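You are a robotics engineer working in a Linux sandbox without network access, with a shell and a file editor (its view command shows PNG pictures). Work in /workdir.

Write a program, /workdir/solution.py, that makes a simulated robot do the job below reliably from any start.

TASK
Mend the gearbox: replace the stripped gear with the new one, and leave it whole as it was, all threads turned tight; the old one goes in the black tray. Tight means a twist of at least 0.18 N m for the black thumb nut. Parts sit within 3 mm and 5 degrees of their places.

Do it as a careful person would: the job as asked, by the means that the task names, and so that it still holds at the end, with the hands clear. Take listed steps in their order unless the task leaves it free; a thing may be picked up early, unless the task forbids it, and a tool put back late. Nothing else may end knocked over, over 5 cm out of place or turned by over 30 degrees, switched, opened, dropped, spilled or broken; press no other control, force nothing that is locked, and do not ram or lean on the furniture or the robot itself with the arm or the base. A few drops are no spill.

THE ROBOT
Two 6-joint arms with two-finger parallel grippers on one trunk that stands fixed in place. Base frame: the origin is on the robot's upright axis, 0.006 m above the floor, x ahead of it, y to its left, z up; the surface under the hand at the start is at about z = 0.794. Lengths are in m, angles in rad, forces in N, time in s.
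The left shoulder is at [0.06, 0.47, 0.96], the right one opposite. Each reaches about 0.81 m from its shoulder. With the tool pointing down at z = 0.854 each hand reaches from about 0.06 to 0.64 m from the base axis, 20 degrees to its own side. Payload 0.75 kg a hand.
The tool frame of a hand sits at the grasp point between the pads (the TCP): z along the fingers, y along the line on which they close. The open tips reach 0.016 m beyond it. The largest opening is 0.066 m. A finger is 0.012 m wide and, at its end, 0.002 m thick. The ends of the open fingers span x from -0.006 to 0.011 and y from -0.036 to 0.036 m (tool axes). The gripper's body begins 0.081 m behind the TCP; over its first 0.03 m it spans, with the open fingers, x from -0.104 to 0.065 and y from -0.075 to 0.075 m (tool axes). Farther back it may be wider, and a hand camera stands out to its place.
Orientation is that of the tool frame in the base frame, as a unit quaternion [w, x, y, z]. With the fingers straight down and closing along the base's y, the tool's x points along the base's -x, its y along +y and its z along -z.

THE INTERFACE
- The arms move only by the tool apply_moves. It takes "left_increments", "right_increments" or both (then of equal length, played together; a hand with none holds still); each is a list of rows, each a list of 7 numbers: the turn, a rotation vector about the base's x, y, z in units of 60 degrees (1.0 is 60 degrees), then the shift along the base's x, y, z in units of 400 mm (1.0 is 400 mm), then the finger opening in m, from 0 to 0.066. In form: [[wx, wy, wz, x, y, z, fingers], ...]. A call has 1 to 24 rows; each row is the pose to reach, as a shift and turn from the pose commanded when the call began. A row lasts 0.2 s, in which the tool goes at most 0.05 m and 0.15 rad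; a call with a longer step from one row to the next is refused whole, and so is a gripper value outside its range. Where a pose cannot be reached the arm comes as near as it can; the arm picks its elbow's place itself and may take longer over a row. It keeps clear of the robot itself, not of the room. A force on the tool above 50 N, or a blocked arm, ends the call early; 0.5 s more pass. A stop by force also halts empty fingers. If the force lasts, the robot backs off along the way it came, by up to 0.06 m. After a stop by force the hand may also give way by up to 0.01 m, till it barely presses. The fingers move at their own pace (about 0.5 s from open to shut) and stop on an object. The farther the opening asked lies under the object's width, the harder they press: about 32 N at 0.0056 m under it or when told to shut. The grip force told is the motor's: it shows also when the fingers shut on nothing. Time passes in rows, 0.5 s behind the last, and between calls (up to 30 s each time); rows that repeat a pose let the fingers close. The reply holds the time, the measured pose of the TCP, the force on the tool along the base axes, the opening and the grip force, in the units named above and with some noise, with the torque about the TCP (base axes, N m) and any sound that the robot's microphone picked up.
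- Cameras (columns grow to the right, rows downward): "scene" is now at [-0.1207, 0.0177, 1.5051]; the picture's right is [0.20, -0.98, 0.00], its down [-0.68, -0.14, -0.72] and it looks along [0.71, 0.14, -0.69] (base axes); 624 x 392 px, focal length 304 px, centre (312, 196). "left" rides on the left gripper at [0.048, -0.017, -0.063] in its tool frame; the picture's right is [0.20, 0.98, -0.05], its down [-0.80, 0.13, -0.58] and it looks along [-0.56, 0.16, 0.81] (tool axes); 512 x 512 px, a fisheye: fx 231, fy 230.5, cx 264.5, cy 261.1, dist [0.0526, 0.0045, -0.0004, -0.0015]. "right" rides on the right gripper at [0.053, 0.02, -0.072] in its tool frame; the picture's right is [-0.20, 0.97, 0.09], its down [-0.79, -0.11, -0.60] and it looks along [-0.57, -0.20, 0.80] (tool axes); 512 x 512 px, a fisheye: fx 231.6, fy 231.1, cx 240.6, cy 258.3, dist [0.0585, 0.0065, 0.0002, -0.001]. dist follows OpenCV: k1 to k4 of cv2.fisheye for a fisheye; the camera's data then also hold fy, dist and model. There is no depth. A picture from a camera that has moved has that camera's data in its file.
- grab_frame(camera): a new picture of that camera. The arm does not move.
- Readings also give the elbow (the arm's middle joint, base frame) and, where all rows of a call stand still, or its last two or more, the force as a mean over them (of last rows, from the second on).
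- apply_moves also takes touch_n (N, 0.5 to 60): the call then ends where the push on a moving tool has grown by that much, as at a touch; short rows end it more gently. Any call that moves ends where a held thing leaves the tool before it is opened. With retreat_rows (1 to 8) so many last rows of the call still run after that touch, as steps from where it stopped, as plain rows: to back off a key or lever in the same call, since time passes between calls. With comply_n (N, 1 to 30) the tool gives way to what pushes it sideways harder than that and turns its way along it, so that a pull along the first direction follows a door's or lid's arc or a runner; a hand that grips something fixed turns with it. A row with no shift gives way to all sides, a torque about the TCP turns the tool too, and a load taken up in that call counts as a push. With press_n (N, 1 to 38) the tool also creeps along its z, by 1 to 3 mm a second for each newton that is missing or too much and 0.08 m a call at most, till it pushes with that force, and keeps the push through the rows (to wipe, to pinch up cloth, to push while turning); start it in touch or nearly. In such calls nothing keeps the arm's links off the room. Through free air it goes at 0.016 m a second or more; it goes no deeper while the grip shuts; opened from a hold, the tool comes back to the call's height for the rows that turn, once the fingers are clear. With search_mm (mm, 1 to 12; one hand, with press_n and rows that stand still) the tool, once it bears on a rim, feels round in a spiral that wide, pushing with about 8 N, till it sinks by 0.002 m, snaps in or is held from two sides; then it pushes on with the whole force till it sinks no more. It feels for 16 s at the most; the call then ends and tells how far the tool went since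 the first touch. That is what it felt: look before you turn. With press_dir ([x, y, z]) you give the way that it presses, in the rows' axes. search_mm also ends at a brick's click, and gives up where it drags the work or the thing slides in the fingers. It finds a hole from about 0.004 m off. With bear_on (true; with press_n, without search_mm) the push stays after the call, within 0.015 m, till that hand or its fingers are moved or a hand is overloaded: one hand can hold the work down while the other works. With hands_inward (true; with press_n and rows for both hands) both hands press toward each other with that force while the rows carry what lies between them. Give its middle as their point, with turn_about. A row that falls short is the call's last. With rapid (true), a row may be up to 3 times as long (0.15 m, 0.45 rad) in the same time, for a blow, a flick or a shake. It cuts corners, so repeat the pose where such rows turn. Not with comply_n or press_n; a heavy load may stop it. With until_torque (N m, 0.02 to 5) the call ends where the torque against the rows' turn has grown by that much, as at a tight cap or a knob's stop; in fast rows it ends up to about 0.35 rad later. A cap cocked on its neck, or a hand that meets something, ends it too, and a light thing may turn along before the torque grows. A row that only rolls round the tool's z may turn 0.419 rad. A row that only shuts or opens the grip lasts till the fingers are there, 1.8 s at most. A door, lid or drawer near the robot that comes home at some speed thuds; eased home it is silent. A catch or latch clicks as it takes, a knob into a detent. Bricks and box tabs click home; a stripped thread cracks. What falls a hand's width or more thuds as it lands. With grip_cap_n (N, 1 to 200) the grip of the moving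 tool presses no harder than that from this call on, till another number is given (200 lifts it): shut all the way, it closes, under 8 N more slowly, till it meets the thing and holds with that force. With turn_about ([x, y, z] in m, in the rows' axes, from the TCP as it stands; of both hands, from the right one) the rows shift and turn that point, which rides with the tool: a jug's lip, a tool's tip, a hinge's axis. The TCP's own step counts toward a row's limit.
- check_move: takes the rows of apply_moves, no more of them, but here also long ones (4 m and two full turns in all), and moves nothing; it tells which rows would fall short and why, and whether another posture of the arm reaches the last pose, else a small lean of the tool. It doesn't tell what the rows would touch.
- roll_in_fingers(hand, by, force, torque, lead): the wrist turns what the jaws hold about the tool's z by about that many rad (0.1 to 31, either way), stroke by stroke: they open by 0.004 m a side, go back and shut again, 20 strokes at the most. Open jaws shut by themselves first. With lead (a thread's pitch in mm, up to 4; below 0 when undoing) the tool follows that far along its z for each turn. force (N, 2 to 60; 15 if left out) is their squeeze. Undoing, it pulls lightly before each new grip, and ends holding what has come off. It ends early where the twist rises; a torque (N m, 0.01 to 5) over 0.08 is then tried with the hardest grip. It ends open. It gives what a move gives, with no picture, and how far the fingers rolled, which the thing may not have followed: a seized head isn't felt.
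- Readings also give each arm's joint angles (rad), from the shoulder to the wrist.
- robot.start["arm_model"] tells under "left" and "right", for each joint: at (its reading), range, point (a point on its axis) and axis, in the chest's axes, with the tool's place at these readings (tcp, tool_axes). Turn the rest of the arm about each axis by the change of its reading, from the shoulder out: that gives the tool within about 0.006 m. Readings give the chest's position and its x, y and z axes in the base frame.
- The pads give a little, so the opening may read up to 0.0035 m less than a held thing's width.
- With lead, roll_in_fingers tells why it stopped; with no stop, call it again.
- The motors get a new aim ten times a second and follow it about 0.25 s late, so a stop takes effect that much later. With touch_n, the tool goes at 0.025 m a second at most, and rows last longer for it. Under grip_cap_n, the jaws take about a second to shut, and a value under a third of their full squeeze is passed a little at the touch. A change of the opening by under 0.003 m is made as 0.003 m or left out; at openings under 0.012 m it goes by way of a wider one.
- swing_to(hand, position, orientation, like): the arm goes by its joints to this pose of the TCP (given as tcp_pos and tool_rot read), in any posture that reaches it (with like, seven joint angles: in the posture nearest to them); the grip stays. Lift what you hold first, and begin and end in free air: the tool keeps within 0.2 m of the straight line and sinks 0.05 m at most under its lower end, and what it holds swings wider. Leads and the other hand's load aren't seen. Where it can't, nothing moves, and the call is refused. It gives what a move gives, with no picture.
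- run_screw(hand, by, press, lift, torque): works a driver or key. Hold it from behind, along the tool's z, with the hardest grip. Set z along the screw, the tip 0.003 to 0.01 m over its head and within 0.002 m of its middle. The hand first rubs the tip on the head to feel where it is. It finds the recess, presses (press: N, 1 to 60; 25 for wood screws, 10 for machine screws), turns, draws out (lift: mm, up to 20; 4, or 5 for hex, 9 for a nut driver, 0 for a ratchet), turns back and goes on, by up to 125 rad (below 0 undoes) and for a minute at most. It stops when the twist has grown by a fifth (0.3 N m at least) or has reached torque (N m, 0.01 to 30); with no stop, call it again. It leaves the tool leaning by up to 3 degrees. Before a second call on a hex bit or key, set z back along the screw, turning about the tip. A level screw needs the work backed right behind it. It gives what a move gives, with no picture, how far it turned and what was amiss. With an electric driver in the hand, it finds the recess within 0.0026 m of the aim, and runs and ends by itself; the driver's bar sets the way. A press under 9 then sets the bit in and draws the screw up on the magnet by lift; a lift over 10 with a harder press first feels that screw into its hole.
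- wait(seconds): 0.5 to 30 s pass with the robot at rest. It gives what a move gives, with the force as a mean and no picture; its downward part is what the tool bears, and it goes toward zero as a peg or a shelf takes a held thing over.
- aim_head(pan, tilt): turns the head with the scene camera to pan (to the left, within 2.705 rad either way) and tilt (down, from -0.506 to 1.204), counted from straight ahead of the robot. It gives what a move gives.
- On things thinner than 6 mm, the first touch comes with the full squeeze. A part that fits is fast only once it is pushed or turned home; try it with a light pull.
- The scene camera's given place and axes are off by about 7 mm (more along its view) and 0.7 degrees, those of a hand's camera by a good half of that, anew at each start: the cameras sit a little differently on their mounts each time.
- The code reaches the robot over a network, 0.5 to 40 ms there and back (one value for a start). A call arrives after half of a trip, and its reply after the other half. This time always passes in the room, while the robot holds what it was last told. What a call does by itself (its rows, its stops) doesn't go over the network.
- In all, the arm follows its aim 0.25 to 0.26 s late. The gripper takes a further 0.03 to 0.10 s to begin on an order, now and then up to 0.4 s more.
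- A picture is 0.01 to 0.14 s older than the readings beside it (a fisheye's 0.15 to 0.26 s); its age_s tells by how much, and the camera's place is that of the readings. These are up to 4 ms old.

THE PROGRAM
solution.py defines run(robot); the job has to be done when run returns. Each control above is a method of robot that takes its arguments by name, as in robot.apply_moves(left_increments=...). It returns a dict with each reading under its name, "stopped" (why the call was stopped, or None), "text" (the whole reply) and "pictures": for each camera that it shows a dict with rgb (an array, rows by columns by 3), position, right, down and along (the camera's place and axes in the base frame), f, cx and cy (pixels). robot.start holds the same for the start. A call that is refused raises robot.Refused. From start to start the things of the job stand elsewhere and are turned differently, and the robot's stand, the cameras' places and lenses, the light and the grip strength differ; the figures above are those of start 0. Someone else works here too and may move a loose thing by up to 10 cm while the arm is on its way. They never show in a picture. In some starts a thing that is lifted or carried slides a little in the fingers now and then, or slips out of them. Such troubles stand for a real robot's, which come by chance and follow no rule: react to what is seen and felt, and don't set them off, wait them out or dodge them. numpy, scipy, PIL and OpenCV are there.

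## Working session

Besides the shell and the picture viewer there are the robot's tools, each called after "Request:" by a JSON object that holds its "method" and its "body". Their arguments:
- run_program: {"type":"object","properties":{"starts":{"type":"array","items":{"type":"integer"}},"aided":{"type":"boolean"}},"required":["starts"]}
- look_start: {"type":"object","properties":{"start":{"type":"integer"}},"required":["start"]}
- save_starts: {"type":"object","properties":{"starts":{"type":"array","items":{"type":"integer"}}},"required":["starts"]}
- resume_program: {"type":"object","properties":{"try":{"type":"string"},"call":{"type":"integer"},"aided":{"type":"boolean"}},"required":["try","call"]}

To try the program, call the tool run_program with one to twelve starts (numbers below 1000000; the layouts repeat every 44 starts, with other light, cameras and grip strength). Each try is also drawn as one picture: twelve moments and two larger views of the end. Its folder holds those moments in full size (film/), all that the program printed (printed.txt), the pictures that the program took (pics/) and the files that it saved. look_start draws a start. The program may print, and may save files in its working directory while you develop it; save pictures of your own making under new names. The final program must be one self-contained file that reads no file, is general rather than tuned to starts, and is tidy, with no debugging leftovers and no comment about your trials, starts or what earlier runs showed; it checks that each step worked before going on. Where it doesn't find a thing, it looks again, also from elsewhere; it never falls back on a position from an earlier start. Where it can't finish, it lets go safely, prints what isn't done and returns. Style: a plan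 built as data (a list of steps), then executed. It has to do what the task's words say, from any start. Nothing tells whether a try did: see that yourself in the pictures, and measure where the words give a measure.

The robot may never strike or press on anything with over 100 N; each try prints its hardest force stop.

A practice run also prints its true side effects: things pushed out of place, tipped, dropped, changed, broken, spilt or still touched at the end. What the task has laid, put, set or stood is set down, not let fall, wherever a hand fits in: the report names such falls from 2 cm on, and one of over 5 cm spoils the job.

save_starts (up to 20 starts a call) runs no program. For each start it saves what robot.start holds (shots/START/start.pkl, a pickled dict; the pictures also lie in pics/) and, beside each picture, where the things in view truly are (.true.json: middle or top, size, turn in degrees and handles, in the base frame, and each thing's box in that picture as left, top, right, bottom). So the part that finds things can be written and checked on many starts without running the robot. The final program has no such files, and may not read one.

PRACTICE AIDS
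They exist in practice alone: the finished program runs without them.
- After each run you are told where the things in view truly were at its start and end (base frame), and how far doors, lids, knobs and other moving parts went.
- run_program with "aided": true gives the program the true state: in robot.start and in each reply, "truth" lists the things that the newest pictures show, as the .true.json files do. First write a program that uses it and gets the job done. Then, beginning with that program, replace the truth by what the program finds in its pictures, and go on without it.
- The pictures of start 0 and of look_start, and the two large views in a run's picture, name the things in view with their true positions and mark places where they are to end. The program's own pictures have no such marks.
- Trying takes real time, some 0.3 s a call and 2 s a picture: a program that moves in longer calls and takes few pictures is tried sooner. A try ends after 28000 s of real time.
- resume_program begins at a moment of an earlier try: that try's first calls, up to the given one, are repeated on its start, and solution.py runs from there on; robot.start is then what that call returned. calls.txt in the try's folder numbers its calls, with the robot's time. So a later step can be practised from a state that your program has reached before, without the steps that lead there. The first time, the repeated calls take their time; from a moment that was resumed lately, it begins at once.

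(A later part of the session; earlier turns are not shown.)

```bash
cd /workdir && cat src/j_skills.py | sed -n 1,300p
```

```text
# ---------------------------------------------------------------- the work

STROKE = 2.9  # the wrist rolls this far to either side
TIGHT = 0.18  # N m
FRICTION, LOOSE, FIRM = 0.03, 0.125, 0.36  # twists as read: of the wrist alone, at most of a loose nut, and ample
SEATED = 1.8 * MM  # how far above its seat a held part may seem to be
EMPTY = 2.5 * MM  # jaws that shut farther hold nothing


class Job(Scout):
    """The skills that the plan's steps use."""

    weight = 4.0  # the push on a nut that keeps the gearbox from turning along; it grows if need be

    def raised_by(self, part):
        """How far a part is above its seat."""
        return (self.world.pose(part) - self.world.seat(part))[2, 3]

    def check_grip(self, arm, part):
        if abs(arm.opening + 1.2 * MM - part.width * self.world.size) > 3 * MM:
            raise Mishap(f"the fingers do not hold the {part.name}")

    def check_hold(self, arm, part, play=PLAY, slim=PIVOTING):
        """Sees how a part sits in the fingers."""
        self.check_grip(arm, part)
        local = part.local
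        side = np.sign(local[1, 1])
        part.local = frame(rot(np.cross(local[:3, 1], (0, side, 0))) @ local[:3, :3], local[:3, 3] * [1, 0, 1])
        shot = arm.snap()
        if self.refine(arm, shot, part, slim if part is self.world.rod else HELD) < FAIR:
            raise Mishap(f"the {part.name} has shifted in the fingers")
        self.tracked = self.world.track(arm, shot, play)
        note("hold", arm.opening, part.local[:3, 3] * 1000, rotvec(DOWN @ part.local[:3, :3]) * 1000, self.tracked, truth=self.world)

    # ------------------------------------------------------------ taking and putting

    def sight(self, arm, part):
        """Sees just where a part lies or sits."""
        shot, last = self.look(arm), part.local
        if part.holder is self.world:
            seen = self.tracked and self.refine(arm, shot, part, part.slack or THREADED) > FAIR
        else:
            seen = self.glimpse(arm, shot, part)
        change = gap(part.local, last)
        if not seen or norm(change[:3]) > 0.02 or abs(change[5]) > 0.6:
            raise Mishap(f"the {part.name} is not where it was")

    def grasp(self, part, choice):
        """Brings the fingers down round a part, looking as they go, and shuts them."""
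        world, arm = self.world, choice.arm
        world.assign(part, part.holder, choice.source)
        top = (part.half[1] + 5 * MM if part.upset else part.height - part.grip[2]) * world.size
        length = 0 if part.round else 0.03

        def goal(height):
            tool = world.pose(part) @ choice.grip
            return shifted(tool, way_up(tool) * height)

        arm.jaws = self.planner.opening(part)
        self.travel(arm, goal(top + 0.03))
        self.sight(arm, part)
        thin = part is world.cover and part.holder is None and apply(part.local, part.grip)[2] < world.table + 3 * MM
        for _ in range(2):
            for _ in range(3):
                arm.reach(goal(top + 5 * MM), 1.5 * MM, 3 * MM, length=length)
                self.sight(arm, part)
                if norm(gap(goal(top), arm.pose)[:2]) < 4 * MM:
                    break
            if thin or arm.reach(goal(0), MM, length=length) or gap(goal(0), arm.pose)[2] > -3 * MM:
                break
            arm.jaws = min(arm.jaws + 8 * MM, WIDE)  # a finger has come down on it
        if thin:
            arm.trim(goal(top), 0.7 * MM, length=length)
            arm.land(goal(-4 * MM)[2, 3])
        arm.grip(0, pressing=thin)

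    def pick(self, part, choice):
        """Grips a part and lifts it clear."""
        world, arm = self.world, choice.arm
        seated = part.holder is world
        self.grasp(part, choice)
        world.assign(part, arm)
        world.loosen(SLIDE * seated)
        self.check_hold(arm, part, STRAIN, GRIPPED)
        tips = [[(x, side * arm.opening / 2, TIP) for x in (-MM, 8.7 * MM)] for side in (1, -1)]
        bite = part.height * world.size - apply(inv(part.local), tips)[..., 2].min(1).max()
        note("bite", part.name, bite * 1000)
        if bite < 1.5 * MM and not part.upset:
            raise Mishap(f"the fingers have too little of the {part.name}")
        low = arm.pose
        arm.go(shifted(low, UP * (part.free * world.size * seated + 8 * MM)), pace=0.004)
        world.loosen(SLIDE * seated)
        self.check_hold(arm, part)
        if seated and not self.tracked:
            arm.go(low, pace=0.004)
            raise Mishap(f"the gearbox moved with the {part.name}")

    def release(self, arm, part, holder):
        """Lets go of a part that has landed and draws the hand up."""
        self.world.assign(part, holder)
        arm.grip(self.planner.opening(part))
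        arm.go(shifted(arm.pose, way_up(arm.pose) * (part.height - part.grip[2] + 12 * MM)), pace=0.008)

    def lower(self, arm, part, target, clearance=2 * MM):
        """Lowers a held part to the table at target and lets go of it there."""
        goal = target @ inv(part.local)
        self.travel(arm, shifted(goal, 0.03 * UP))
        arm.go(shifted(goal, clearance * UP), pace=0.008)
        if not arm.land(goal[2, 3] - 0.015):
            raise Mishap(f"nothing bears the {part.name}")
        note("landed", gap(goal, arm.pose) * 1000)
        self.release(arm, part, None)
        part.local, part.booked = level((*part.local[:2, 3], target[2, 3]), yaw_of(part.local)), None

    def stand(self, arm, part, stands):
        """The best of the stands for a part as the arm holds it."""
        return self.planner.best(arm, stands, inv(part.local), self.planner.opening(part))[1]

    def set_down(self, arm, part, stands):
        """Puts a held part down on one of the stands."""
        self.lower(arm, part, self.stand(arm, part, stands), 4 * MM)
        self.sight(arm, part)

    def insert(self, arm, part, target, depth):
        """Lowers a held part onto its shaft, studs or guide, till it is at most depth above target."""
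        world = self.world
        target = inv(world.box) @ target
        mouth, length = part.free * world.size, 0 if part.round else 0.7 * part.half[0]
        firmness = 1.0 if part in (world.rod, *world.nuts) else 1.5

        def goal(height):
            return shifted(world.box @ target, UP * height) @ inv(part.local)

        def see(play):
            self.check_hold(arm, part, play)
            if not self.tracked:
                raise Mishap("the gearbox is not where it was")

        see(PLAY)
        for _ in range(3):
            arm.reach(goal(mouth + 5 * MM), 1.5 * MM, 2.5 * MM, point=part.local[:3, 3], length=length)
            see(PLAY)
            arm.trim(goal(0.55 * mouth if part is world.rod else mouth), 0.6 * MM, part.local[:3, 3], length)
            for width in (0, 0.014, 0.02, 0.026):
                if width:
                    arm.wiggle(width, 1.5 * width * (not part.round))
                if not arm.land(goal(min(mouth, self.raised_by(part)) - 3 * MM)[2, 3], firmness):
                    if self.raised_by(part) > 8 * MM:
                        arm.go(goal(4 * MM), pace=0.004)
                    arm.land(goal(-4 * MM)[2, 3], firmness)
                note("down", width, self.raised_by(part) * 1000, gap(goal(0), arm.pose) * 1000)
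                if self.raised_by(part) < depth and (width or part is not world.rod):  # its guide has low walls
                    break
            world.loosen()
            see(STRAIN)
            note("seen", self.raised_by(part) * 1000, gap(goal(0), arm.pose) * 1000)
            if self.raised_by(part) < depth and norm(gap(goal(0), arm.pose)[:2]) < 2.5 * MM:
                return
            arm.go(shifted(arm.pose, UP * (mouth + 5 * MM - self.raised_by(part))), pace=0.004)
        raise Mishap(f"the {part.name} does not go into its seat")

    def fetch(self, part, place):
        """Takes up a part with an arm that reaches its place; by way of the table if none reaches both."""
        planner = self.planner
        for _ in range(4):
            stands = place(part)
            choice = planner.choose(part, stands)
            note("choice", part.name, choice.arm.side, choice.cost, rotvec(choice.grip[:3, :3] @ DOWN), choice.target[:3, 3] * 1000)
            relay = None
            if choice.cost > AWKWARD:
                stands = planner.aside(part, taker=self.world.nearest(stands.poses[0, :3, 3]))
                relay = planner.choose(part, stands)
                note("relay", part.name, relay.arm.side, relay.cost, rotvec(relay.grip[:3, :3] @ DOWN), relay.target[:3, 3] * 1000)
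            if relay is None or relay.cost > choice.cost - 4 or norm((relay.target - relay.source)[:3, 3]) < 0.03:
                self.pick(part, choice)
                return choice.arm
            self.pick(part, relay)
            self.set_down(relay.arm, part, stands)
        raise Failure(f"no arm can take the {part.name} to its place")

    def take_out(self, part):
        """Lifts a part out of the gearbox and lays it aside."""
        if part.holder is self.world:
            stands = self.planner.aside(part)
            choice = self.planner.choose(part, stands)
            note("choice", part.name, choice.arm.side, choice.cost, rotvec(choice.grip[:3, :3] @ DOWN), choice.target[:3, 3] * 1000)
            self.pick(part, choice)
            self.set_down(choice.arm, part, stands)

    def discard(self, part):
        """Sets a part down in the black tray."""
        tray = self.world.bin
        arm = self.fetch(part, self.planner.tray)
        self.travel(arm, self.raised(self.stand(arm, part, self.planner.tray(part)) @ inv(part.local)))
        if not self.glimpse(arm, arm.snap(), tray):
            self.seek_tray(tray, arm)
        self.set_down(arm, part, self.planner.tray(part))
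        if outside(apply(inv(tray.local), part.local[:3, 3]), tray.half) > -0.018:
            raise Mishap(f"the {part.name} is not in the {tray.name}")

    def check_seat(self, arm, part, height=2 * MM):
        """Sees that a part that was let go of sits in its seat, at most this far above it."""
        world, part.local = self.world, part.seat.copy()
        world.loosen()
        if self.refine(arm, self.look(arm), part, part.doubt) < GOOD:
            raise Mishap(f"the {part.name} is not to be seen in its seat")
        miss = gap(part.local, part.seat)
        note("seated", part.name, miss * 1000)
        miss[0] *= 0.25 if part is world.rod else 1  # it can still be slid along
        if not self.tracked or norm(miss[:3]) > 2.5 * MM or miss[2] > height or norm(miss[3:]) > 0.07:
            raise Mishap(f"the {part.name} does not sit well")

    def put_in(self, part):
        """Puts a part into its seat in the gearbox."""
        if part is self.world.cover and self.world.rod.holder is not self.world:
            self.align(self.world.rod)
        arm = self.fetch(part, self.planner.seat)
        if part is self.world.rod and arm.opening > part.width * self.world.size - 0.55 * MM:
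            raise Mishap(f"the {part.name} lies on its side")  # it is higher than wide
        target = self.stand(arm, part, self.planner.seat(part))
        self.travel(arm, shifted(target, UP * (part.free + 0.025)) @ inv(part.local))
        self.insert(arm, part, target, SEATED)
        self.release(arm, part, self.world)
        self.check_seat(arm, part)

    def align(self, rod):
        """Slides the rod along its guide, by its outer end, till it is in its place."""
        world = self.world
        if rod.holder is not world:
            if world.cover.holder is world:
                raise Mishap(f"the {rod.name} is not in its guide")
            self.put_in(rod)
        arm = self.view(apply(world.seat(rod), (0.02, 0, 0)), 0.13)[0]

        def short():
            return world.box[:3, 0] * (rod.seat - rod.local)[0, 3] * world.size

        for _ in range(5):
            self.sight(arm, rod)
            note("align", rod.local[:3, 3] * 1000)
            if norm(short()) < 1.6 * MM:
                return
            choice = self.planner.choose(rod, self.planner.present(rod))
            arm = choice.arm
            self.grasp(rod, choice)
            self.check_grip(arm, rod)
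            goal = shifted(arm.pose, short())
            world.assign(rod, arm)
            arm.reach(goal, 0.8 * MM, 3 * MM)
            self.release(arm, rod, world)
            self.check_seat(arm, rod)
        raise Mishap(f"the {rod.name} does not slide to its place")

    # ------------------------------------------------------------ the gearbox as a whole

    def drag(self, stands):
        """Grips the gearbox by its cover and slides it over the table to one of the stands."""
        world, case = self.world, self.world.case
        _, arm, grip, _, target = choice = self.planner.choose(case, stands)
        note("drag", arm.side, choice.cost, rotvec(grip[:3, :3] @ DOWN), gap(target, world.box) * 1000)
        arm.jaws = WIDE
        self.travel(arm, shifted(world.box @ grip, 0.04 * UP))
        for height in (0.014, 0):
            self.look(arm)
            if not self.tracked:
                raise Mishap("the gearbox is not where it was")
            arm.reach(shifted(world.box @ grip, height * UP), 1.2 * MM, 2 * MM, length=0.03)
        arm.grip(0)
        self.check_grip(arm, case)
        grip, sag = inv(world.box) @ arm.pose, arm.sag
        for _ in range(30):
            miss = gap(target @ grip, arm.pose)
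            left = max(norm(miss[:2]) / 0.009, abs(miss[5]) / 0.06)
            note("dragging", miss * 1000, (arm.sag - sag) * 1000)
            if left < 0.5 or abs(arm.sag - sag).max() > 0.3:
                break
            miss[[0, 1, 5]] /= max(left, 1)
            arm.go(moved(arm.pose, miss), pace=0.004)
            arm.relax()
        arm.ease(sag)
        arm.grip(WIDE)
        pose = arm.pose @ inv(grip)
        world.state[[0, 1, 3]] = *pose[:2, 3], yaw_of(pose)
        self.seek_box(arm)
        note("dragged", gap(target, world.box) * 1000, truth=world)

    def draw_near(self):
        """Slides the gearbox if the arms would be at full stretch over its nuts, or if it has turned far."""
        planner = self.planner
        for _ in range(2):
            stands, now = planner.slid(self.home, True), planner.stretch(self.world.box[None])[0]
            askew = abs(gap(self.home, self.world.box)[5]) > 0.42
            if not askew and now < 4 + planner.stretch(stands.poses[[stands.costs.argmin()]])[0]:
                break
            self.drag(stands)

    def slide_home(self):
        """Slides the gearbox back to where it stood."""
        for _ in range(3):
            miss = gap(self.home, self.world.box)
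```

```bash
cd /workdir && cat src/j_skills.py | sed -n 300,570p; cat src/z_plan.py
```

```text
            miss = gap(self.home, self.world.box)
            if norm(miss[:2]) < 0.03 and abs(miss[5]) < 0.3:
                return
            self.drag(self.planner.slid(self.home, False))
        raise Failure("the gearbox does not slide back")

    # ------------------------------------------------------------ nuts

    def watch(self, arm, nut, threaded=True):
        """How far a gripped nut stands above its seat, by a new picture."""
        world = self.world
        before = world.box  # note
        self.check_grip(arm, nut)
        world.loosen(pivot=world.seat(nut)[:3, 3])
        shot = arm.snap()
        if not world.track(arm, shot, STRAIN):
            raise Mishap(f"the gearbox moved with the {nut.name}")
        share, pose = self.on_seat(arm, shot, nut) if threaded else (0, None)
        if share > FAIR:
            world.assign(nut, arm, level(pose[:3, 3], yaw_of(arm.pose) + np.pi))
        elif self.refine(arm, shot, nut, HELD) < FAIR:
            raise Mishap(f"the {nut.name} has shifted in the fingers")
        note("nut", round(self.raised_by(nut) * 1000, 2), share, nut.local[:3, 3] * 1000, self.leeway(arm, nut) * 1000, gap(world.box, before)[5])
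        return self.raised_by(nut)

    def swung(self, arm, nut):
        """Whether the gearbox has turned along with a nut. If so, the hand bears down harder from now on."""
        before = self.world.box
        self.watch(arm, nut)
        swung = abs(gap(self.world.box, before)[5]) > 0.05
        self.weight = min(self.weight + 1.5 * swung, 7)
        return swung

    def leeway(self, arm, nut):
        """How far the fingertips are above the cover."""
        return (arm.pose - self.world.seat(nut))[2, 3] - TIP

    def seize(self, arm, nut, roll, force):
        """Grips a nut on its stud afresh, with the wrist rolled to this angle."""
        world = self.world
        place = world.seat(nut)[:3, 3] + UP * np.clip(self.raised_by(nut), 0, nut.free * world.size + MM)
        tcp = place + self.planner.grip(nut)[:3, 3]
        world.assign(nut, world, level(place))
        arm.grip(self.planner.opening(nut) + 4 * MM)
        arm.go(shifted(arm.pose, 0.015 * UP), arm.upright(tcp + 0.016 * UP), pace=0.008)
        arm.roll(roll)
        if not arm.reach(arm.upright(tcp), MM):
            raise Mishap(f"the fingers do not get round the {nut.name}")
        arm.grip(0, force)
        world.assign(nut, arm, level(place, yaw_of(arm.pose) + np.pi))
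        self.check_grip(arm, nut)

    def straddle(self, nut):
        """Brings open fingers down on both sides of a nut on its stud; gives the arm."""
        world, grip = self.world, self.planner.grip(nut)
        arm = self.world.nearest(world.seat(nut)[:3, 3])
        arm.jaws = self.planner.opening(nut)
        world.assign(nut, world, self.planner.best(arm, self.planner.present(nut), grip, arm.jaws)[1])
        self.travel(arm, shifted(world.pose(nut) @ grip, 0.03 * UP))
        self.sight(arm, nut)
        arm.go(shifted(world.pose(nut) @ grip, 2 * MM * UP), pace=0.012)
        return arm

    def crack(self, arm, nut):
        """Begins to undo a gripped nut in small steps; True if it then turns freely."""
        arm.push(self.weight - 3)
        for _ in range(4):
            arm.roll(arm.aim[5] + 0.17 * arm.undoing)
            twist = arm.twist
            if self.swung(arm, nut):
                break
            note("crack", twist, arm.twist)
            if min(twist, arm.twist) > -LOOSE:
                arm.push(0)
                return True
        return False

    def tug(self, arm, nut):
        """Pulls lightly on a gripped nut; True if it comes off its stud."""
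        low = self.raised_by(nut)
        for least in (1 * MM, 2 * MM, 3 * MM):
            arm.push(-1.5)
            height = self.watch(arm, nut, False)
            if height > min(low + 4 * MM, nut.free * self.world.size + 2.5 * MM):
                return True
            if height < low + least:
                break
        arm.push(1)
        return False

    def unscrew(self, nut):
        """Turns a nut off its stud and lays it aside."""
        world = self.world
        if nut.holder is not world:
            return
        self.draw_near()
        self.planner.book()
        arm = self.straddle(nut)
        loose = False
        for stroke in range(18):
            self.seize(arm, nut, -STROKE * arm.undoing, 15 if loose else SQUEEZE)
            loose = loose or self.crack(arm, nut)
            if not loose:
                continue
            arm.roll(STROKE * arm.undoing)
            if (self.watch(arm, nut) > 3.5 * MM or stroke > 6) and self.tug(arm, nut):
                break
        else:
            raise Mishap(f"the {nut.name} does not come off")
        arm.grip(0)
        arm.go(shifted(arm.pose, 0.01 * UP), pace=0.005)
        self.check_hold(arm, nut)
        self.set_down(arm, nut, self.planner.aside(nut))

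    def start_thread(self, nut):
        """Sets a nut on its stud and gives it a first turn; gives the arm."""
        world = self.world
        arm = self.fetch(nut, self.planner.seat)
        self.travel(arm, shifted(self.stand(arm, nut, self.planner.seat(nut)), 0.03 * UP) @ inv(nut.local))
        arm.roll(STROKE * arm.undoing)
        self.insert(arm, nut, level(world.seat(nut)[:3, 3], yaw_of(world.pose(nut))), nut.free * world.size + SEATED)
        if self.leeway(arm, nut) > 3 * MM:
            arm.push(0.5)
            arm.roll(-STROKE * arm.undoing)
        self.watch(arm, nut)
        return arm

    def wind(self, arm):
        """Turns a gripped nut on in steps; True if it resists before the wrist's range is used up."""
        arm.push(1)
        while arm.aim[5] * arm.undoing > 0.7 - ROLL_MOST:
            arm.roll(arm.aim[5] - 0.2 * arm.undoing)
            if arm.twist > LOOSE:
                return True
        return False

    def tighten(self, arm, nut):
        """Bears down on a gripped nut and twists it till it is firm or the gearbox gives; gives the twist it stood."""
        self.watch(arm, nut)
        arm.push(self.weight)
        twists = []
        for step in range(1, 10):
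            arm.roll(arm.aim[5] - 0.05 * arm.undoing)
            twists.append(arm.twist)
            mean = sum(twists[-3:]) / 3
            if mean > FIRM or step % 3 == 0 and (mean < LOOSE or self.swung(arm, nut)):
                break
        note("twist", self.weight, *twists, arm.opening)
        arm.roll(arm.angles[5])
        arm.push(1)
        return np.convolve(twists, np.ones(3) / 3).max() - FRICTION

    def screw_on(self, nut):
        """Screws a nut onto its stud till it has stood more than a tight twist in at least two grips."""
        world = self.world
        self.draw_near()
        fresh = nut.holder is not world
        arm = self.start_thread(nut) if fresh else self.straddle(nut)
        proof = twist = 0.0
        for stroke in range(18):
            briskly = fresh and stroke < 3 and self.raised_by(nut) > 2 * MM
            self.seize(arm, nut, STROKE * arm.undoing, 18 if briskly else SQUEEZE)
            if briskly:
                arm.push(1)
                arm.roll(-STROKE * arm.undoing)
            elif twist > LOOSE or self.wind(arm):
                twist = self.tighten(arm, nut)
            if self.watch(arm, nut) < SEATED and self.leeway(arm, nut) > 1.5 * MM:
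                proof += np.clip((twist - TIGHT) / 0.11, 0, 1)
            if proof > 1.5:
                break
        self.release(arm, nut, world)
        if self.raised_by(nut) > 4 * MM:
            self.unscrew(nut)
            raise Mishap(f"the thread of the {nut.name} has not taken")
        self.check_seat(arm, nut, 1.3 * MM)
        if proof <= 1.5:
            raise Mishap(f"the {nut.name} does not get tight")

    # ------------------------------------------------------------ after a mishap

    def let_go(self):
        """Frees the hands. A part that is still held stays where it has a support, or is laid aside."""
        world = self.world
        for arm in world.arms:
            arm.take(self.robot.wait(seconds=0.5))
            for part in [part for part in world.parts if part.holder is arm]:
                pose = world.pose(part)
                reach = part.free * world.size + (MM if part in world.nuts else -2 * MM)
                borne = norm((pose - world.seat(part))[:2, 3]) < 6 * MM and self.raised_by(part) < reach
                note("letgo", part.name, arm.opening, borne, pose[:3, 3] * 1000)
                if arm.opening < EMPTY:
                    world.assign(part, world if borne else None)
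                elif borne or part.lowest(pose, world.size) < world.table + 8 * MM:
                    self.release(arm, part, world if borne else None)
                else:
                    stands = self.planner.aside(part, DOWN @ part.local[:3, :3] if part.upset else None)
                    self.lower(arm, part, self.stand(arm, part, stands), 0.02)
            if not arm.jaws and arm.opening > EMPTY:
                arm.grip(min(arm.opening + AJAR, WIDE))
            self.rise(arm)
            arm.jaws = WIDE

    def set_right(self, part, choice):
        """Lets go of a toppled part so far turned that it falls towards upright.

        The rod is let go of while its edge is drawn over the table, so that it trips over that edge.
        """
        world, arm = self.world, choice.arm
        goal = choice.target @ choice.grip
        goal[2, 3] += world.table + 3 * MM - part.lowest(goal @ part.local, world.size)
        run_up = 0.02 * unit(goal[:3, 2] * [1, 1, 0]) * (part is world.rod)
        self.travel(arm, shifted(goal, run_up + 0.02 * UP))
        arm.reach(shifted(goal, run_up), 5 * MM, 1.5 * MM)
        if part is world.rod:
            arm.land(goal[2, 3] - 6 * MM)
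            world.assign(part, None)
            arm.jaws, end = self.planner.opening(part), shifted(arm.pose, -2 * run_up)
            arm.go(end, shifted(end, 0.025 * way_up(end)), pace=0.014, shut_rows=1)
        else:
            self.release(arm, part, None)

    def retrieve(self, part):
        """Finds a part that has gone astray, and leaves it upright and clear of the gearbox."""
        world, planner = self.world, self.planner
        for _ in range(8):
            self.seek(part)
            stray = planner.present(part).cramped or tilt_of(part.local) > 0.1
            if part is world.rod and not stray:
                part.upset = self.rolled(part)
            if not part.upset and not stray:
                return
            choice = planner.righting(part) if part.upset else planner.choose(part, planner.aside(part))
            note("retrieve", part.name, part.upset, choice.arm.side, choice.cost, [round(tilt_of(p @ choice.grip), 2) for p in choice[3:]], choice.target[:3, 3] * 1000)
            self.pick(part, choice)
            if part.upset:
                self.set_right(part, choice)
            else:
                self.set_down(choice.arm, part, planner.aside(part))
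        raise Failure(f"the {part.name} does not stand upright")

    def recover(self, parts):
        """Frees the hands and finds the gearbox and these parts again, and the rod, which lies loose in it."""
        world = self.world
        touched = any(world.room(apply(arm.pose, (0, 0, TIP)), world.parts + world.trays) < 0.01 for arm in world.arms)
        self.let_go()
        if self.home is None:
            return
        last = world.box
        arm, shot = self.seek_box()
        if not touched and norm((world.box - last)[:2, 3]) > 0.02:
            self.home = moved(self.home, gap(world.box, last))  # someone else has moved it
        exposed = world.rod.holder is world and world.cover.holder is not world and world.rod not in parts
        for part in parts + [world.rod] * exposed:
            share, pose = self.on_seat(arm, shot, part)
            note("on_seat", part.name, share)
            if share > (GOOD if part.holder is world else SURE):
                world.assign(part, world, pose)
                part.upset = 0.0
            else:
                world.assign(part, None)
                self.retrieve(part)
                arm, shot = self.seek_box()

# ---------------------------------------------------------------- the plan

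Step = namedtuple("Step", "words skill part", defaults=[None])

PLAN = [
    Step("look over the bench", Job.survey),
    Step("unscrew", Job.unscrew, "first nut"),
    Step("unscrew", Job.unscrew, "second nut"),
    Step("take off", Job.take_out, "cover"),
    Step("take out", Job.take_out, "rod"),
    Step("take out", Job.take_out, "green gear"),
    Step("discard", Job.discard, "stripped gear"),
    Step("put in", Job.put_in, "new gear"),
    Step("put back", Job.put_in, "green gear"),
    Step("put back", Job.put_in, "rod"),
    Step("align", Job.align, "rod"),
    Step("put back", Job.put_in, "cover"),
    Step("screw on", Job.screw_on, "first nut"),
    Step("screw on", Job.screw_on, "second nut"),
    Step("leave the gearbox where it stood", Job.slide_home),
    Step("align", Job.align, "rod"),
    Step("take the hands away", Job.withdraw),
]
ATTEMPTS = 8


def describe(step):
    return f"{step.words} the {step.part}" if step.part else step.words


def perform(job, step):
    """Does one step; after a mishap it looks at things anew and tries again."""
    parts = [part for part in job.world.parts if part.name == step.part]
    for attempt in range(ATTEMPTS):
        try:
            if attempt:
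                job.recover(parts)
            return step.skill(job, *parts)
        except (Mishap, job.robot.Refused) as mishap:
            print(f"{describe(step)}: {mishap}")
            note("MISHAP", mishap)
    raise Failure(f"it went wrong {ATTEMPTS} times")


def run(robot):
    job = Job(robot)
    for index, step in enumerate(PLAN):
        try:
            perform(job, step)
        except Failure as failure:
            print(f"Stopped, because {failure}. Not done: {'; '.join(map(describe, PLAN[index:]))}.")
            with suppress(Failure, Mishap, robot.Refused):
                job.let_go()
                job.withdraw()
            return
    print("The gearbox is mended.")
```

```bash
cd /workdir && cat src/i_job.py; cat dev/e_right.py
```

```text
# ---------------------------------------------------------------- getting about and looking

CROSSING = 0.115  # the TCP's height over the table at which hand and load clear the gearbox
LYING = np.array([5 * MM, 5 * MM, 1.5 * MM, 0.005, 0.005, 0.08])  # how far a part may be off: on the table,
SLIM = LYING * [1, 1, 0.1, 0.1, 0.1, 1]  # there too, if its outline tells little about its distance,
HELD = np.array([2 * MM, 0.3 * MM, 2 * MM, 0.012, 0.04, 0.012])  # in the fingers,
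GRIPPED = HELD * [1, 1, 0.02, 0.1, 0.02, 1]  # there too, if it is slim: before it is lifted,
PIVOTING = HELD * [0.02, 1, 0.02, 0.1, 1, 1]  # and after
TOOTHED = (0.025, 0.025, 0.011)  # the ripple that teeth make in a picture: on either edge, and on top
WIDER = (16, 10, 6, 3, 2)  # pixels within which the edges of a part that has shifted are sought


class Scout:
    """Moves the hands about and finds things with the cameras."""

    def __init__(self, robot):
        self.robot, self.world = robot, World(robot)
        self.planner = self.home = None
        self.tracked = False  # whether the last picture showed the gearbox where it should be

    def raised(self, pose):
        return shifted(pose, UP * max(self.world.table + CROSSING - pose[2, 3], 0))

    def rise(self, arm):
        if arm.pose[2, 3] < self.world.table + CROSSING - 5 * MM:
            arm.go(self.raised(arm.pose), pace=0.02)

    def withdraw(self, busy=None):
        """Brings the arms to rest, save a busy one."""
        for arm in self.world.arms:
            if arm is not busy:
                self.rise(arm)
                arm.rest()

    def travel(self, arm, goal):
        """Goes up, across and down to goal, with the other arm at rest; the hand turns where it has room."""
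        self.withdraw(arm)
        way = (self.world.box[:3, 3] - arm.shoulder) * [1, 1, 0]
        middle = arm.shoulder + way * min(0.85, 0.5 / norm(way))

        def carried(pose, place):
            turn = bearing(place - arm.shoulder) - bearing(pose[:3, 3] - arm.shoulder)
            straighten = unit(np.cross(UP, pose[:3, 2])) * max(tilt_of(pose) - 0.5, 0)
            return frame(rot(UP * turn) @ rot(straighten) @ pose[:3, :3], (*place[:2], pose[2, 3]))

        end = self.raised(goal)
        arm.unfold(shifted(carried(end, middle), 0.04 * UP))
        self.rise(arm)
        arm.play[:] = 0
        start = arm.pose
        places = np.array([(start[:3, 3] + end[:3, 3]) / 2, start[:3, 3], end[:3, 3], (*middle[:2], end[2, 3])])
        sweep = 0.13 * np.column_stack([np.cos(ALL_ROUND), np.sin(ALL_ROUND), 0 * ALL_ROUND]) + 0.08 * UP
        place = places[np.minimum(self.planner.bench.room(places[:, None] + sweep).min(1), 0.02).argmax()]
        arm.go(carried(start, place), carried(end, place), end)
        if end[2, 3] > goal[2, 3] + MM:
            arm.go(goal, pace=0.02)

    def overview(self, pan):
        self.withdraw()
        self.robot.aim_head(pan=pan, tilt=0.95)
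        return View(self.robot.grab_frame(camera="scene")["pictures"]["scene"])

    def view(self, target, distance, turn=0.0, lean=0.0, arm=None):
        """A hand picture of target, by default from the arm that gets there best; and that arm."""
        arms = [arm] if arm else self.world.arms
        views = {arm: self.planner.viewpoint(arm, target, distance, turn, lean) for arm in arms}
        arm = min(views, key=lambda arm: views[arm][0] + 2 * arm.resting)
        self.travel(arm, views[arm][1])
        return arm, arm.snap()

    def look(self, arm):
        shot = arm.snap()
        self.tracked = self.world.track(arm, shot)
        note("look", self.tracked, truth=self.world)
        return shot

    def refine(self, arm, shot, part, spread):
        """Takes a part's pose from a picture that shows it about where it is expected; gives how well it does."""
        world, spread = self.world, np.r_[spread[:5], 1e-4 if part.round else spread[5]]
        share, pose = 0.0, None
        for wider, reaches, doubt, gain in ((spread, CLOSE, 1, 0), (spread, NEAR, 0.95, 0.04), (spread, WIDER, 0.97, 0.03),
                                            (3 * spread + np.repeat([MM, 0], 3), WIDER, 0.75, 0.12)):
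            if share < doubt:
                other = world.locate(arm, [shot], part, [world.pose(part)], wider, reaches)
                if other[0] > share + gain:
                    share, pose = other
        if share > GOOD:
            world.assign(part, part.holder, pose)
        return share

    def on_seat(self, arm, shot, part):
        """How well a picture shows a part anywhere along its shaft, stud or guide, and its pose there."""
        heights = [0] if part is self.world.rod else np.arange(0, part.free + MM, 3.5 * MM)
        guesses = [shifted(self.world.seat(part), UP * height) for height in heights]
        return self.world.locate(arm, [shot], part, guesses, part.doubt, enough=1.1)

    def spot(self, arm, shot, part, least=SURE):
        """Seeks a lying part in a picture, round where it is thought to be; False if it is not there."""
        world = self.world
        guesses = world.guesses(arm, shot, part, np.r_[part.local[:2, 3], world.table + 2 * MM])
        if part in (world.cover, world.rod):
            guesses = [pose for guess in guesses for pose in turned(guess, (0, np.pi))]
        share, pose = world.locate(arm, [shot], part, guesses, LYING * [1, 1, 3, 1, 1, 1],
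                                   WIDER if part in world.trays else (8, 5, 3, 2))
        found = share > least and abs(pose[2, 3] - world.table) < 0.015
        if found:
            world.assign(part, None, shifted(pose, UP * (world.table - pose[2, 3]) * (part in world.trays)))
        return found

    def glimpse(self, arm, shot, part):
        """Finds a lying part in a picture, where it is expected or else nearby; False if it is not there."""
        last = part.local
        share = self.refine(arm, shot, part, SLIM if part is self.world.rod else LYING)
        flat = last[2, 2] > 0.99 and last[2, 3] < self.world.table + 0.01
        seen = share > 0.85 or flat and self.spot(arm, shot, part, max(SURE, share + 0.1)) or share > GOOD
        if part.round:
            part.local = frame(last[:3, :3], part.local[:3, 3])
        elif part in self.world.trays:
            part.local = level((*part.local[:2, 3], self.world.table), yaw_of(part.local))
        return seen

    def haunts(self, part, arm=None):
        """Where to look for a part, and from which side: where it was, where overviews suggest, then all over."""
        world, last = self.world, self.world.pose(part)

        def within_reach(poses):
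            return (pose for pose in poses if any(self.planner.viewpoint(one, pose[:3, 3], 0.19)[0] < AWKWARD
                                                  for one in ([arm] if arm else world.arms)))

        for turn in (0, 2.1, -2.1):
            yield last, turn
        for pan in (0, -0.5, 0.5):
            for guess in within_reach(world.suggest(self.overview(pan), part)[:3]):
                yield guess, 4 * pan
        places = [level((x, y, world.table)) for x in (0.33, 0.52) for y in np.linspace(-0.6, 0.6, 7)]
        for place in within_reach(sorted([world.box, *places], key=lambda pose: norm((pose - last)[:2, 3]))):
            yield place, 0

    def seek_box(self, arm=None):
        """Finds the gearbox; gives the arm and the picture that showed it."""
        world = self.world
        for pose, turn in self.haunts(world.case, arm):
            world.state[[0, 1, 3]] = *pose[:2, 3], yaw_of(pose)
            seeker, shot = self.view(pose[:3, 3] + 0.04 * UP, 0.21, turn, 0.15, arm)
            if seeker.bracket is seeker.told:
                seeker.calibrate([seeker.first, shot])
            if world.track(seeker, shot, search=True):
                return seeker, shot
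        raise Failure("the gearbox is nowhere to be seen")

    def seek_tray(self, tray, arm=None):
        """Finds a tray; gives the arm and the picture that showed it. Given an arm, it keeps to that one."""
        for pose, turn in self.haunts(tray, arm):
            tray.local = level((*pose[:2, 3], self.world.table), yaw_of(pose))
            seeker, shot = self.view(tray.local[:3, 3], 0.19, turn, arm=arm)
            if self.spot(seeker, shot, tray):
                note("found", tray.name, tray.local[:3, 3] * 1000)
                return seeker, shot
            if arm and turn < 0:
                raise Mishap(f"the {tray.name} is not where it was")
        raise Failure(f"the {tray.name} is nowhere to be seen")

    def inspect(self, part, guesses):
        """Looks from three sides at what seems to be a part; gives its pose, or None if it is something else."""
        arm, shots = None, []
        for turn, lean in ((-1.6, 0), (0, 0.5), (1.6, 0)):
            arm, shot = self.view(apply(guesses[0], part.waist), 0.15, turn, lean, arm)
            shots.append(shot)
        share, pose = self.world.locate(arm, shots, part, guesses, TUMBLED, (12, 8, 5, 3, 2), 1.1)
        note("inspect", part.name, share, pose[:3, 3] * 1000, np.degrees(np.arccos(pose[2, 2])))
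        return pose if share > SURE and self.world.vacant(part, pose) else None

    def seek(self, part):
        """Finds a loose part, however it lies."""
        world, refuted = self.world, []
        for place, turn in self.haunts(part):
            part.lay(level((*place[:2, 3], world.table)))
            arm, shot = self.view(part.local[:3, 3], 0.19, turn)
            for guesses in world.rummage(arm, shot, part, place[:3, 3])[:3]:
                if all(norm((guesses[0] - other)[:3, 3]) > 0.01 for other in refuted[-3:]):
                    pose = self.inspect(part, guesses)
                    if pose is not None:
                        return part.lay(pose)
                    refuted.append(guesses[0])
        raise Failure(f"the {part.name} is nowhere to be seen")

    def rolled(self, rod):
        """How far the lying rod has rolled, told by its teeth: on either side, on top, or else underneath."""
        world, signs = self.world, []
        for side in (1, -1):
            beside = rod.local @ level((-0.028, 0.02 * side, 0.017))
            views = {arm: self.planner.close_up(arm, beside, rod) for arm in world.arms}
            arm = min(views, key=lambda arm: views[arm][0] + 2 * arm.resting)
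            self.travel(arm, shifted(views[arm][1], 0.02 * UP))
            arm.reach(views[arm][1], 5 * MM, 3 * MM)
            shot = arm.snap()
            self.refine(arm, shot, rod, SLIM)
            lines = world.ripple(arm, shot, np.arange(-8, 9))
            signs.append(np.array([lines[-5:].max(), lines[:5].max(), lines[6:11].mean()]) / TOOTHED)
        note("ripple", *signs)
        return (0, np.pi, np.pi / 2, -np.pi / 2)[np.argmax([*np.max(signs, 0), 1])]

    def calibrate(self, arm):
        """Learns an arm's errors from pictures of the gearbox from several sides."""
        world, shots = self.world, [arm.first, self.seek_box(arm)[1]]
        for distance, turn, lean in ((0.17, -1.7, 0.1), (0.17, 1.7, 0.1), (0.16, 0, 0.5), (0.14, 0, 0)):
            shots.append(self.view(world.box[:3, 3] + 0.04 * UP, distance, turn, lean, arm)[1])
            if len(shots) < 5:
                arm.calibrate(shots)
            self.tracked = world.track(arm, shots[-1])
            note("track", self.tracked, truth=world)
        note("offsets", arm.offset * 1000, arm.bend * 1000)

    def survey(self):
        """Maps the bench, calibrates both arms and finds the gearbox, the trays and the new gear."""
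        world = self.world
        for pan in (0, -0.4, 0.4):
            view = self.overview(pan)
            for part in (world.case, *world.trays):
                guesses = world.suggest(view, part)
                if not guesses:
                    break
                if part is world.case:
                    world.state[[0, 1, 3]] = *guesses[0][:2, 3], yaw_of(guesses[0])
                else:
                    part.local = guesses[0]
            else:
                break
        else:
            raise Failure(f"the {part.name} is nowhere to be seen")
        self.planner, rough = Planner(world, Bench(view, world)), world.box[:3, 3]
        for arm in sorted(world.arms, key=lambda arm: norm(arm.shoulder - rough)):
            self.calibrate(arm)
        if norm(world.box[:3, 3] - rough) < 0.05:
            self.planner.bench.shift(world.box[:3, 3] - rough)
        self.home = world.box
        for tray in sorted(world.trays, key=lambda tray: norm(tray.local[:3, 3] - arm.shoulder)):
            sight = self.seek_tray(tray)
            if tray is world.spares:
                world.new.local = shifted(tray.local, 4 * MM * UP)
                if not self.spot(*sight, world.new):
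                    self.seek(world.new)


from off import *
from multiprocessing import Pool
np.set_printoptions(precision=0)
def at(run,i):
    d=pickle.load(open(f'/workdir/runs/{run}/ck{i}.pkl','rb'));job=Job(Fake(d['start']));w=job.world
    w.state[:]=d['state'];job.__dict__.update(d['job'])
    for a,v in zip(w.arms,d['arms']):a.__dict__.update(v)
    for p,(h,l,s) in zip(w.parts+w.trays,d['parts']):p.holder=None if h is None else w if h=='w' else w.arms[h];p.local=l
    for p,b in zip(w.parts,d.get('booked',[])):p.booked=b
    b=Bench.__new__(Bench);b.__dict__.update(d['bench']);job.planner=Planner(w,b);return job
def one(run):
    job=at(run,9);w=job.world;rod=w.rod;o=run[-3:];pl=job.planner
    for u in (1.57,-1.57):
        rod.upset=u;c=pl.righting(rod);src=pl.best(c.arm,pl.present(rod),c.grip,pl.opening(rod))[0]
        o+=f" | {c.arm.side[0]} {c.cost:.0f} src {src:.0f} tilt {tilt_of(c.source@c.grip):.1f} d {min(norm((c.target[:3,3]-a.shoulder)[:2]) for a in w.arms):.2f}"
    o+=' | '+' '.join(f"{min(pl.close_up(a,rod.local@level((-.028,.02*s,.017)),rod)[0] for a in w.arms):.0f}" for s in (1,-1))
    return o
if __name__=='__main__':
    print('\n'.join(filter(None,Pool(2).map(one,[r.split('/')[-1] for r in sorted(sum([glob.glob('/workdir/runs/'+p) for p in sys.argv[1:]],[]))],1))))
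```

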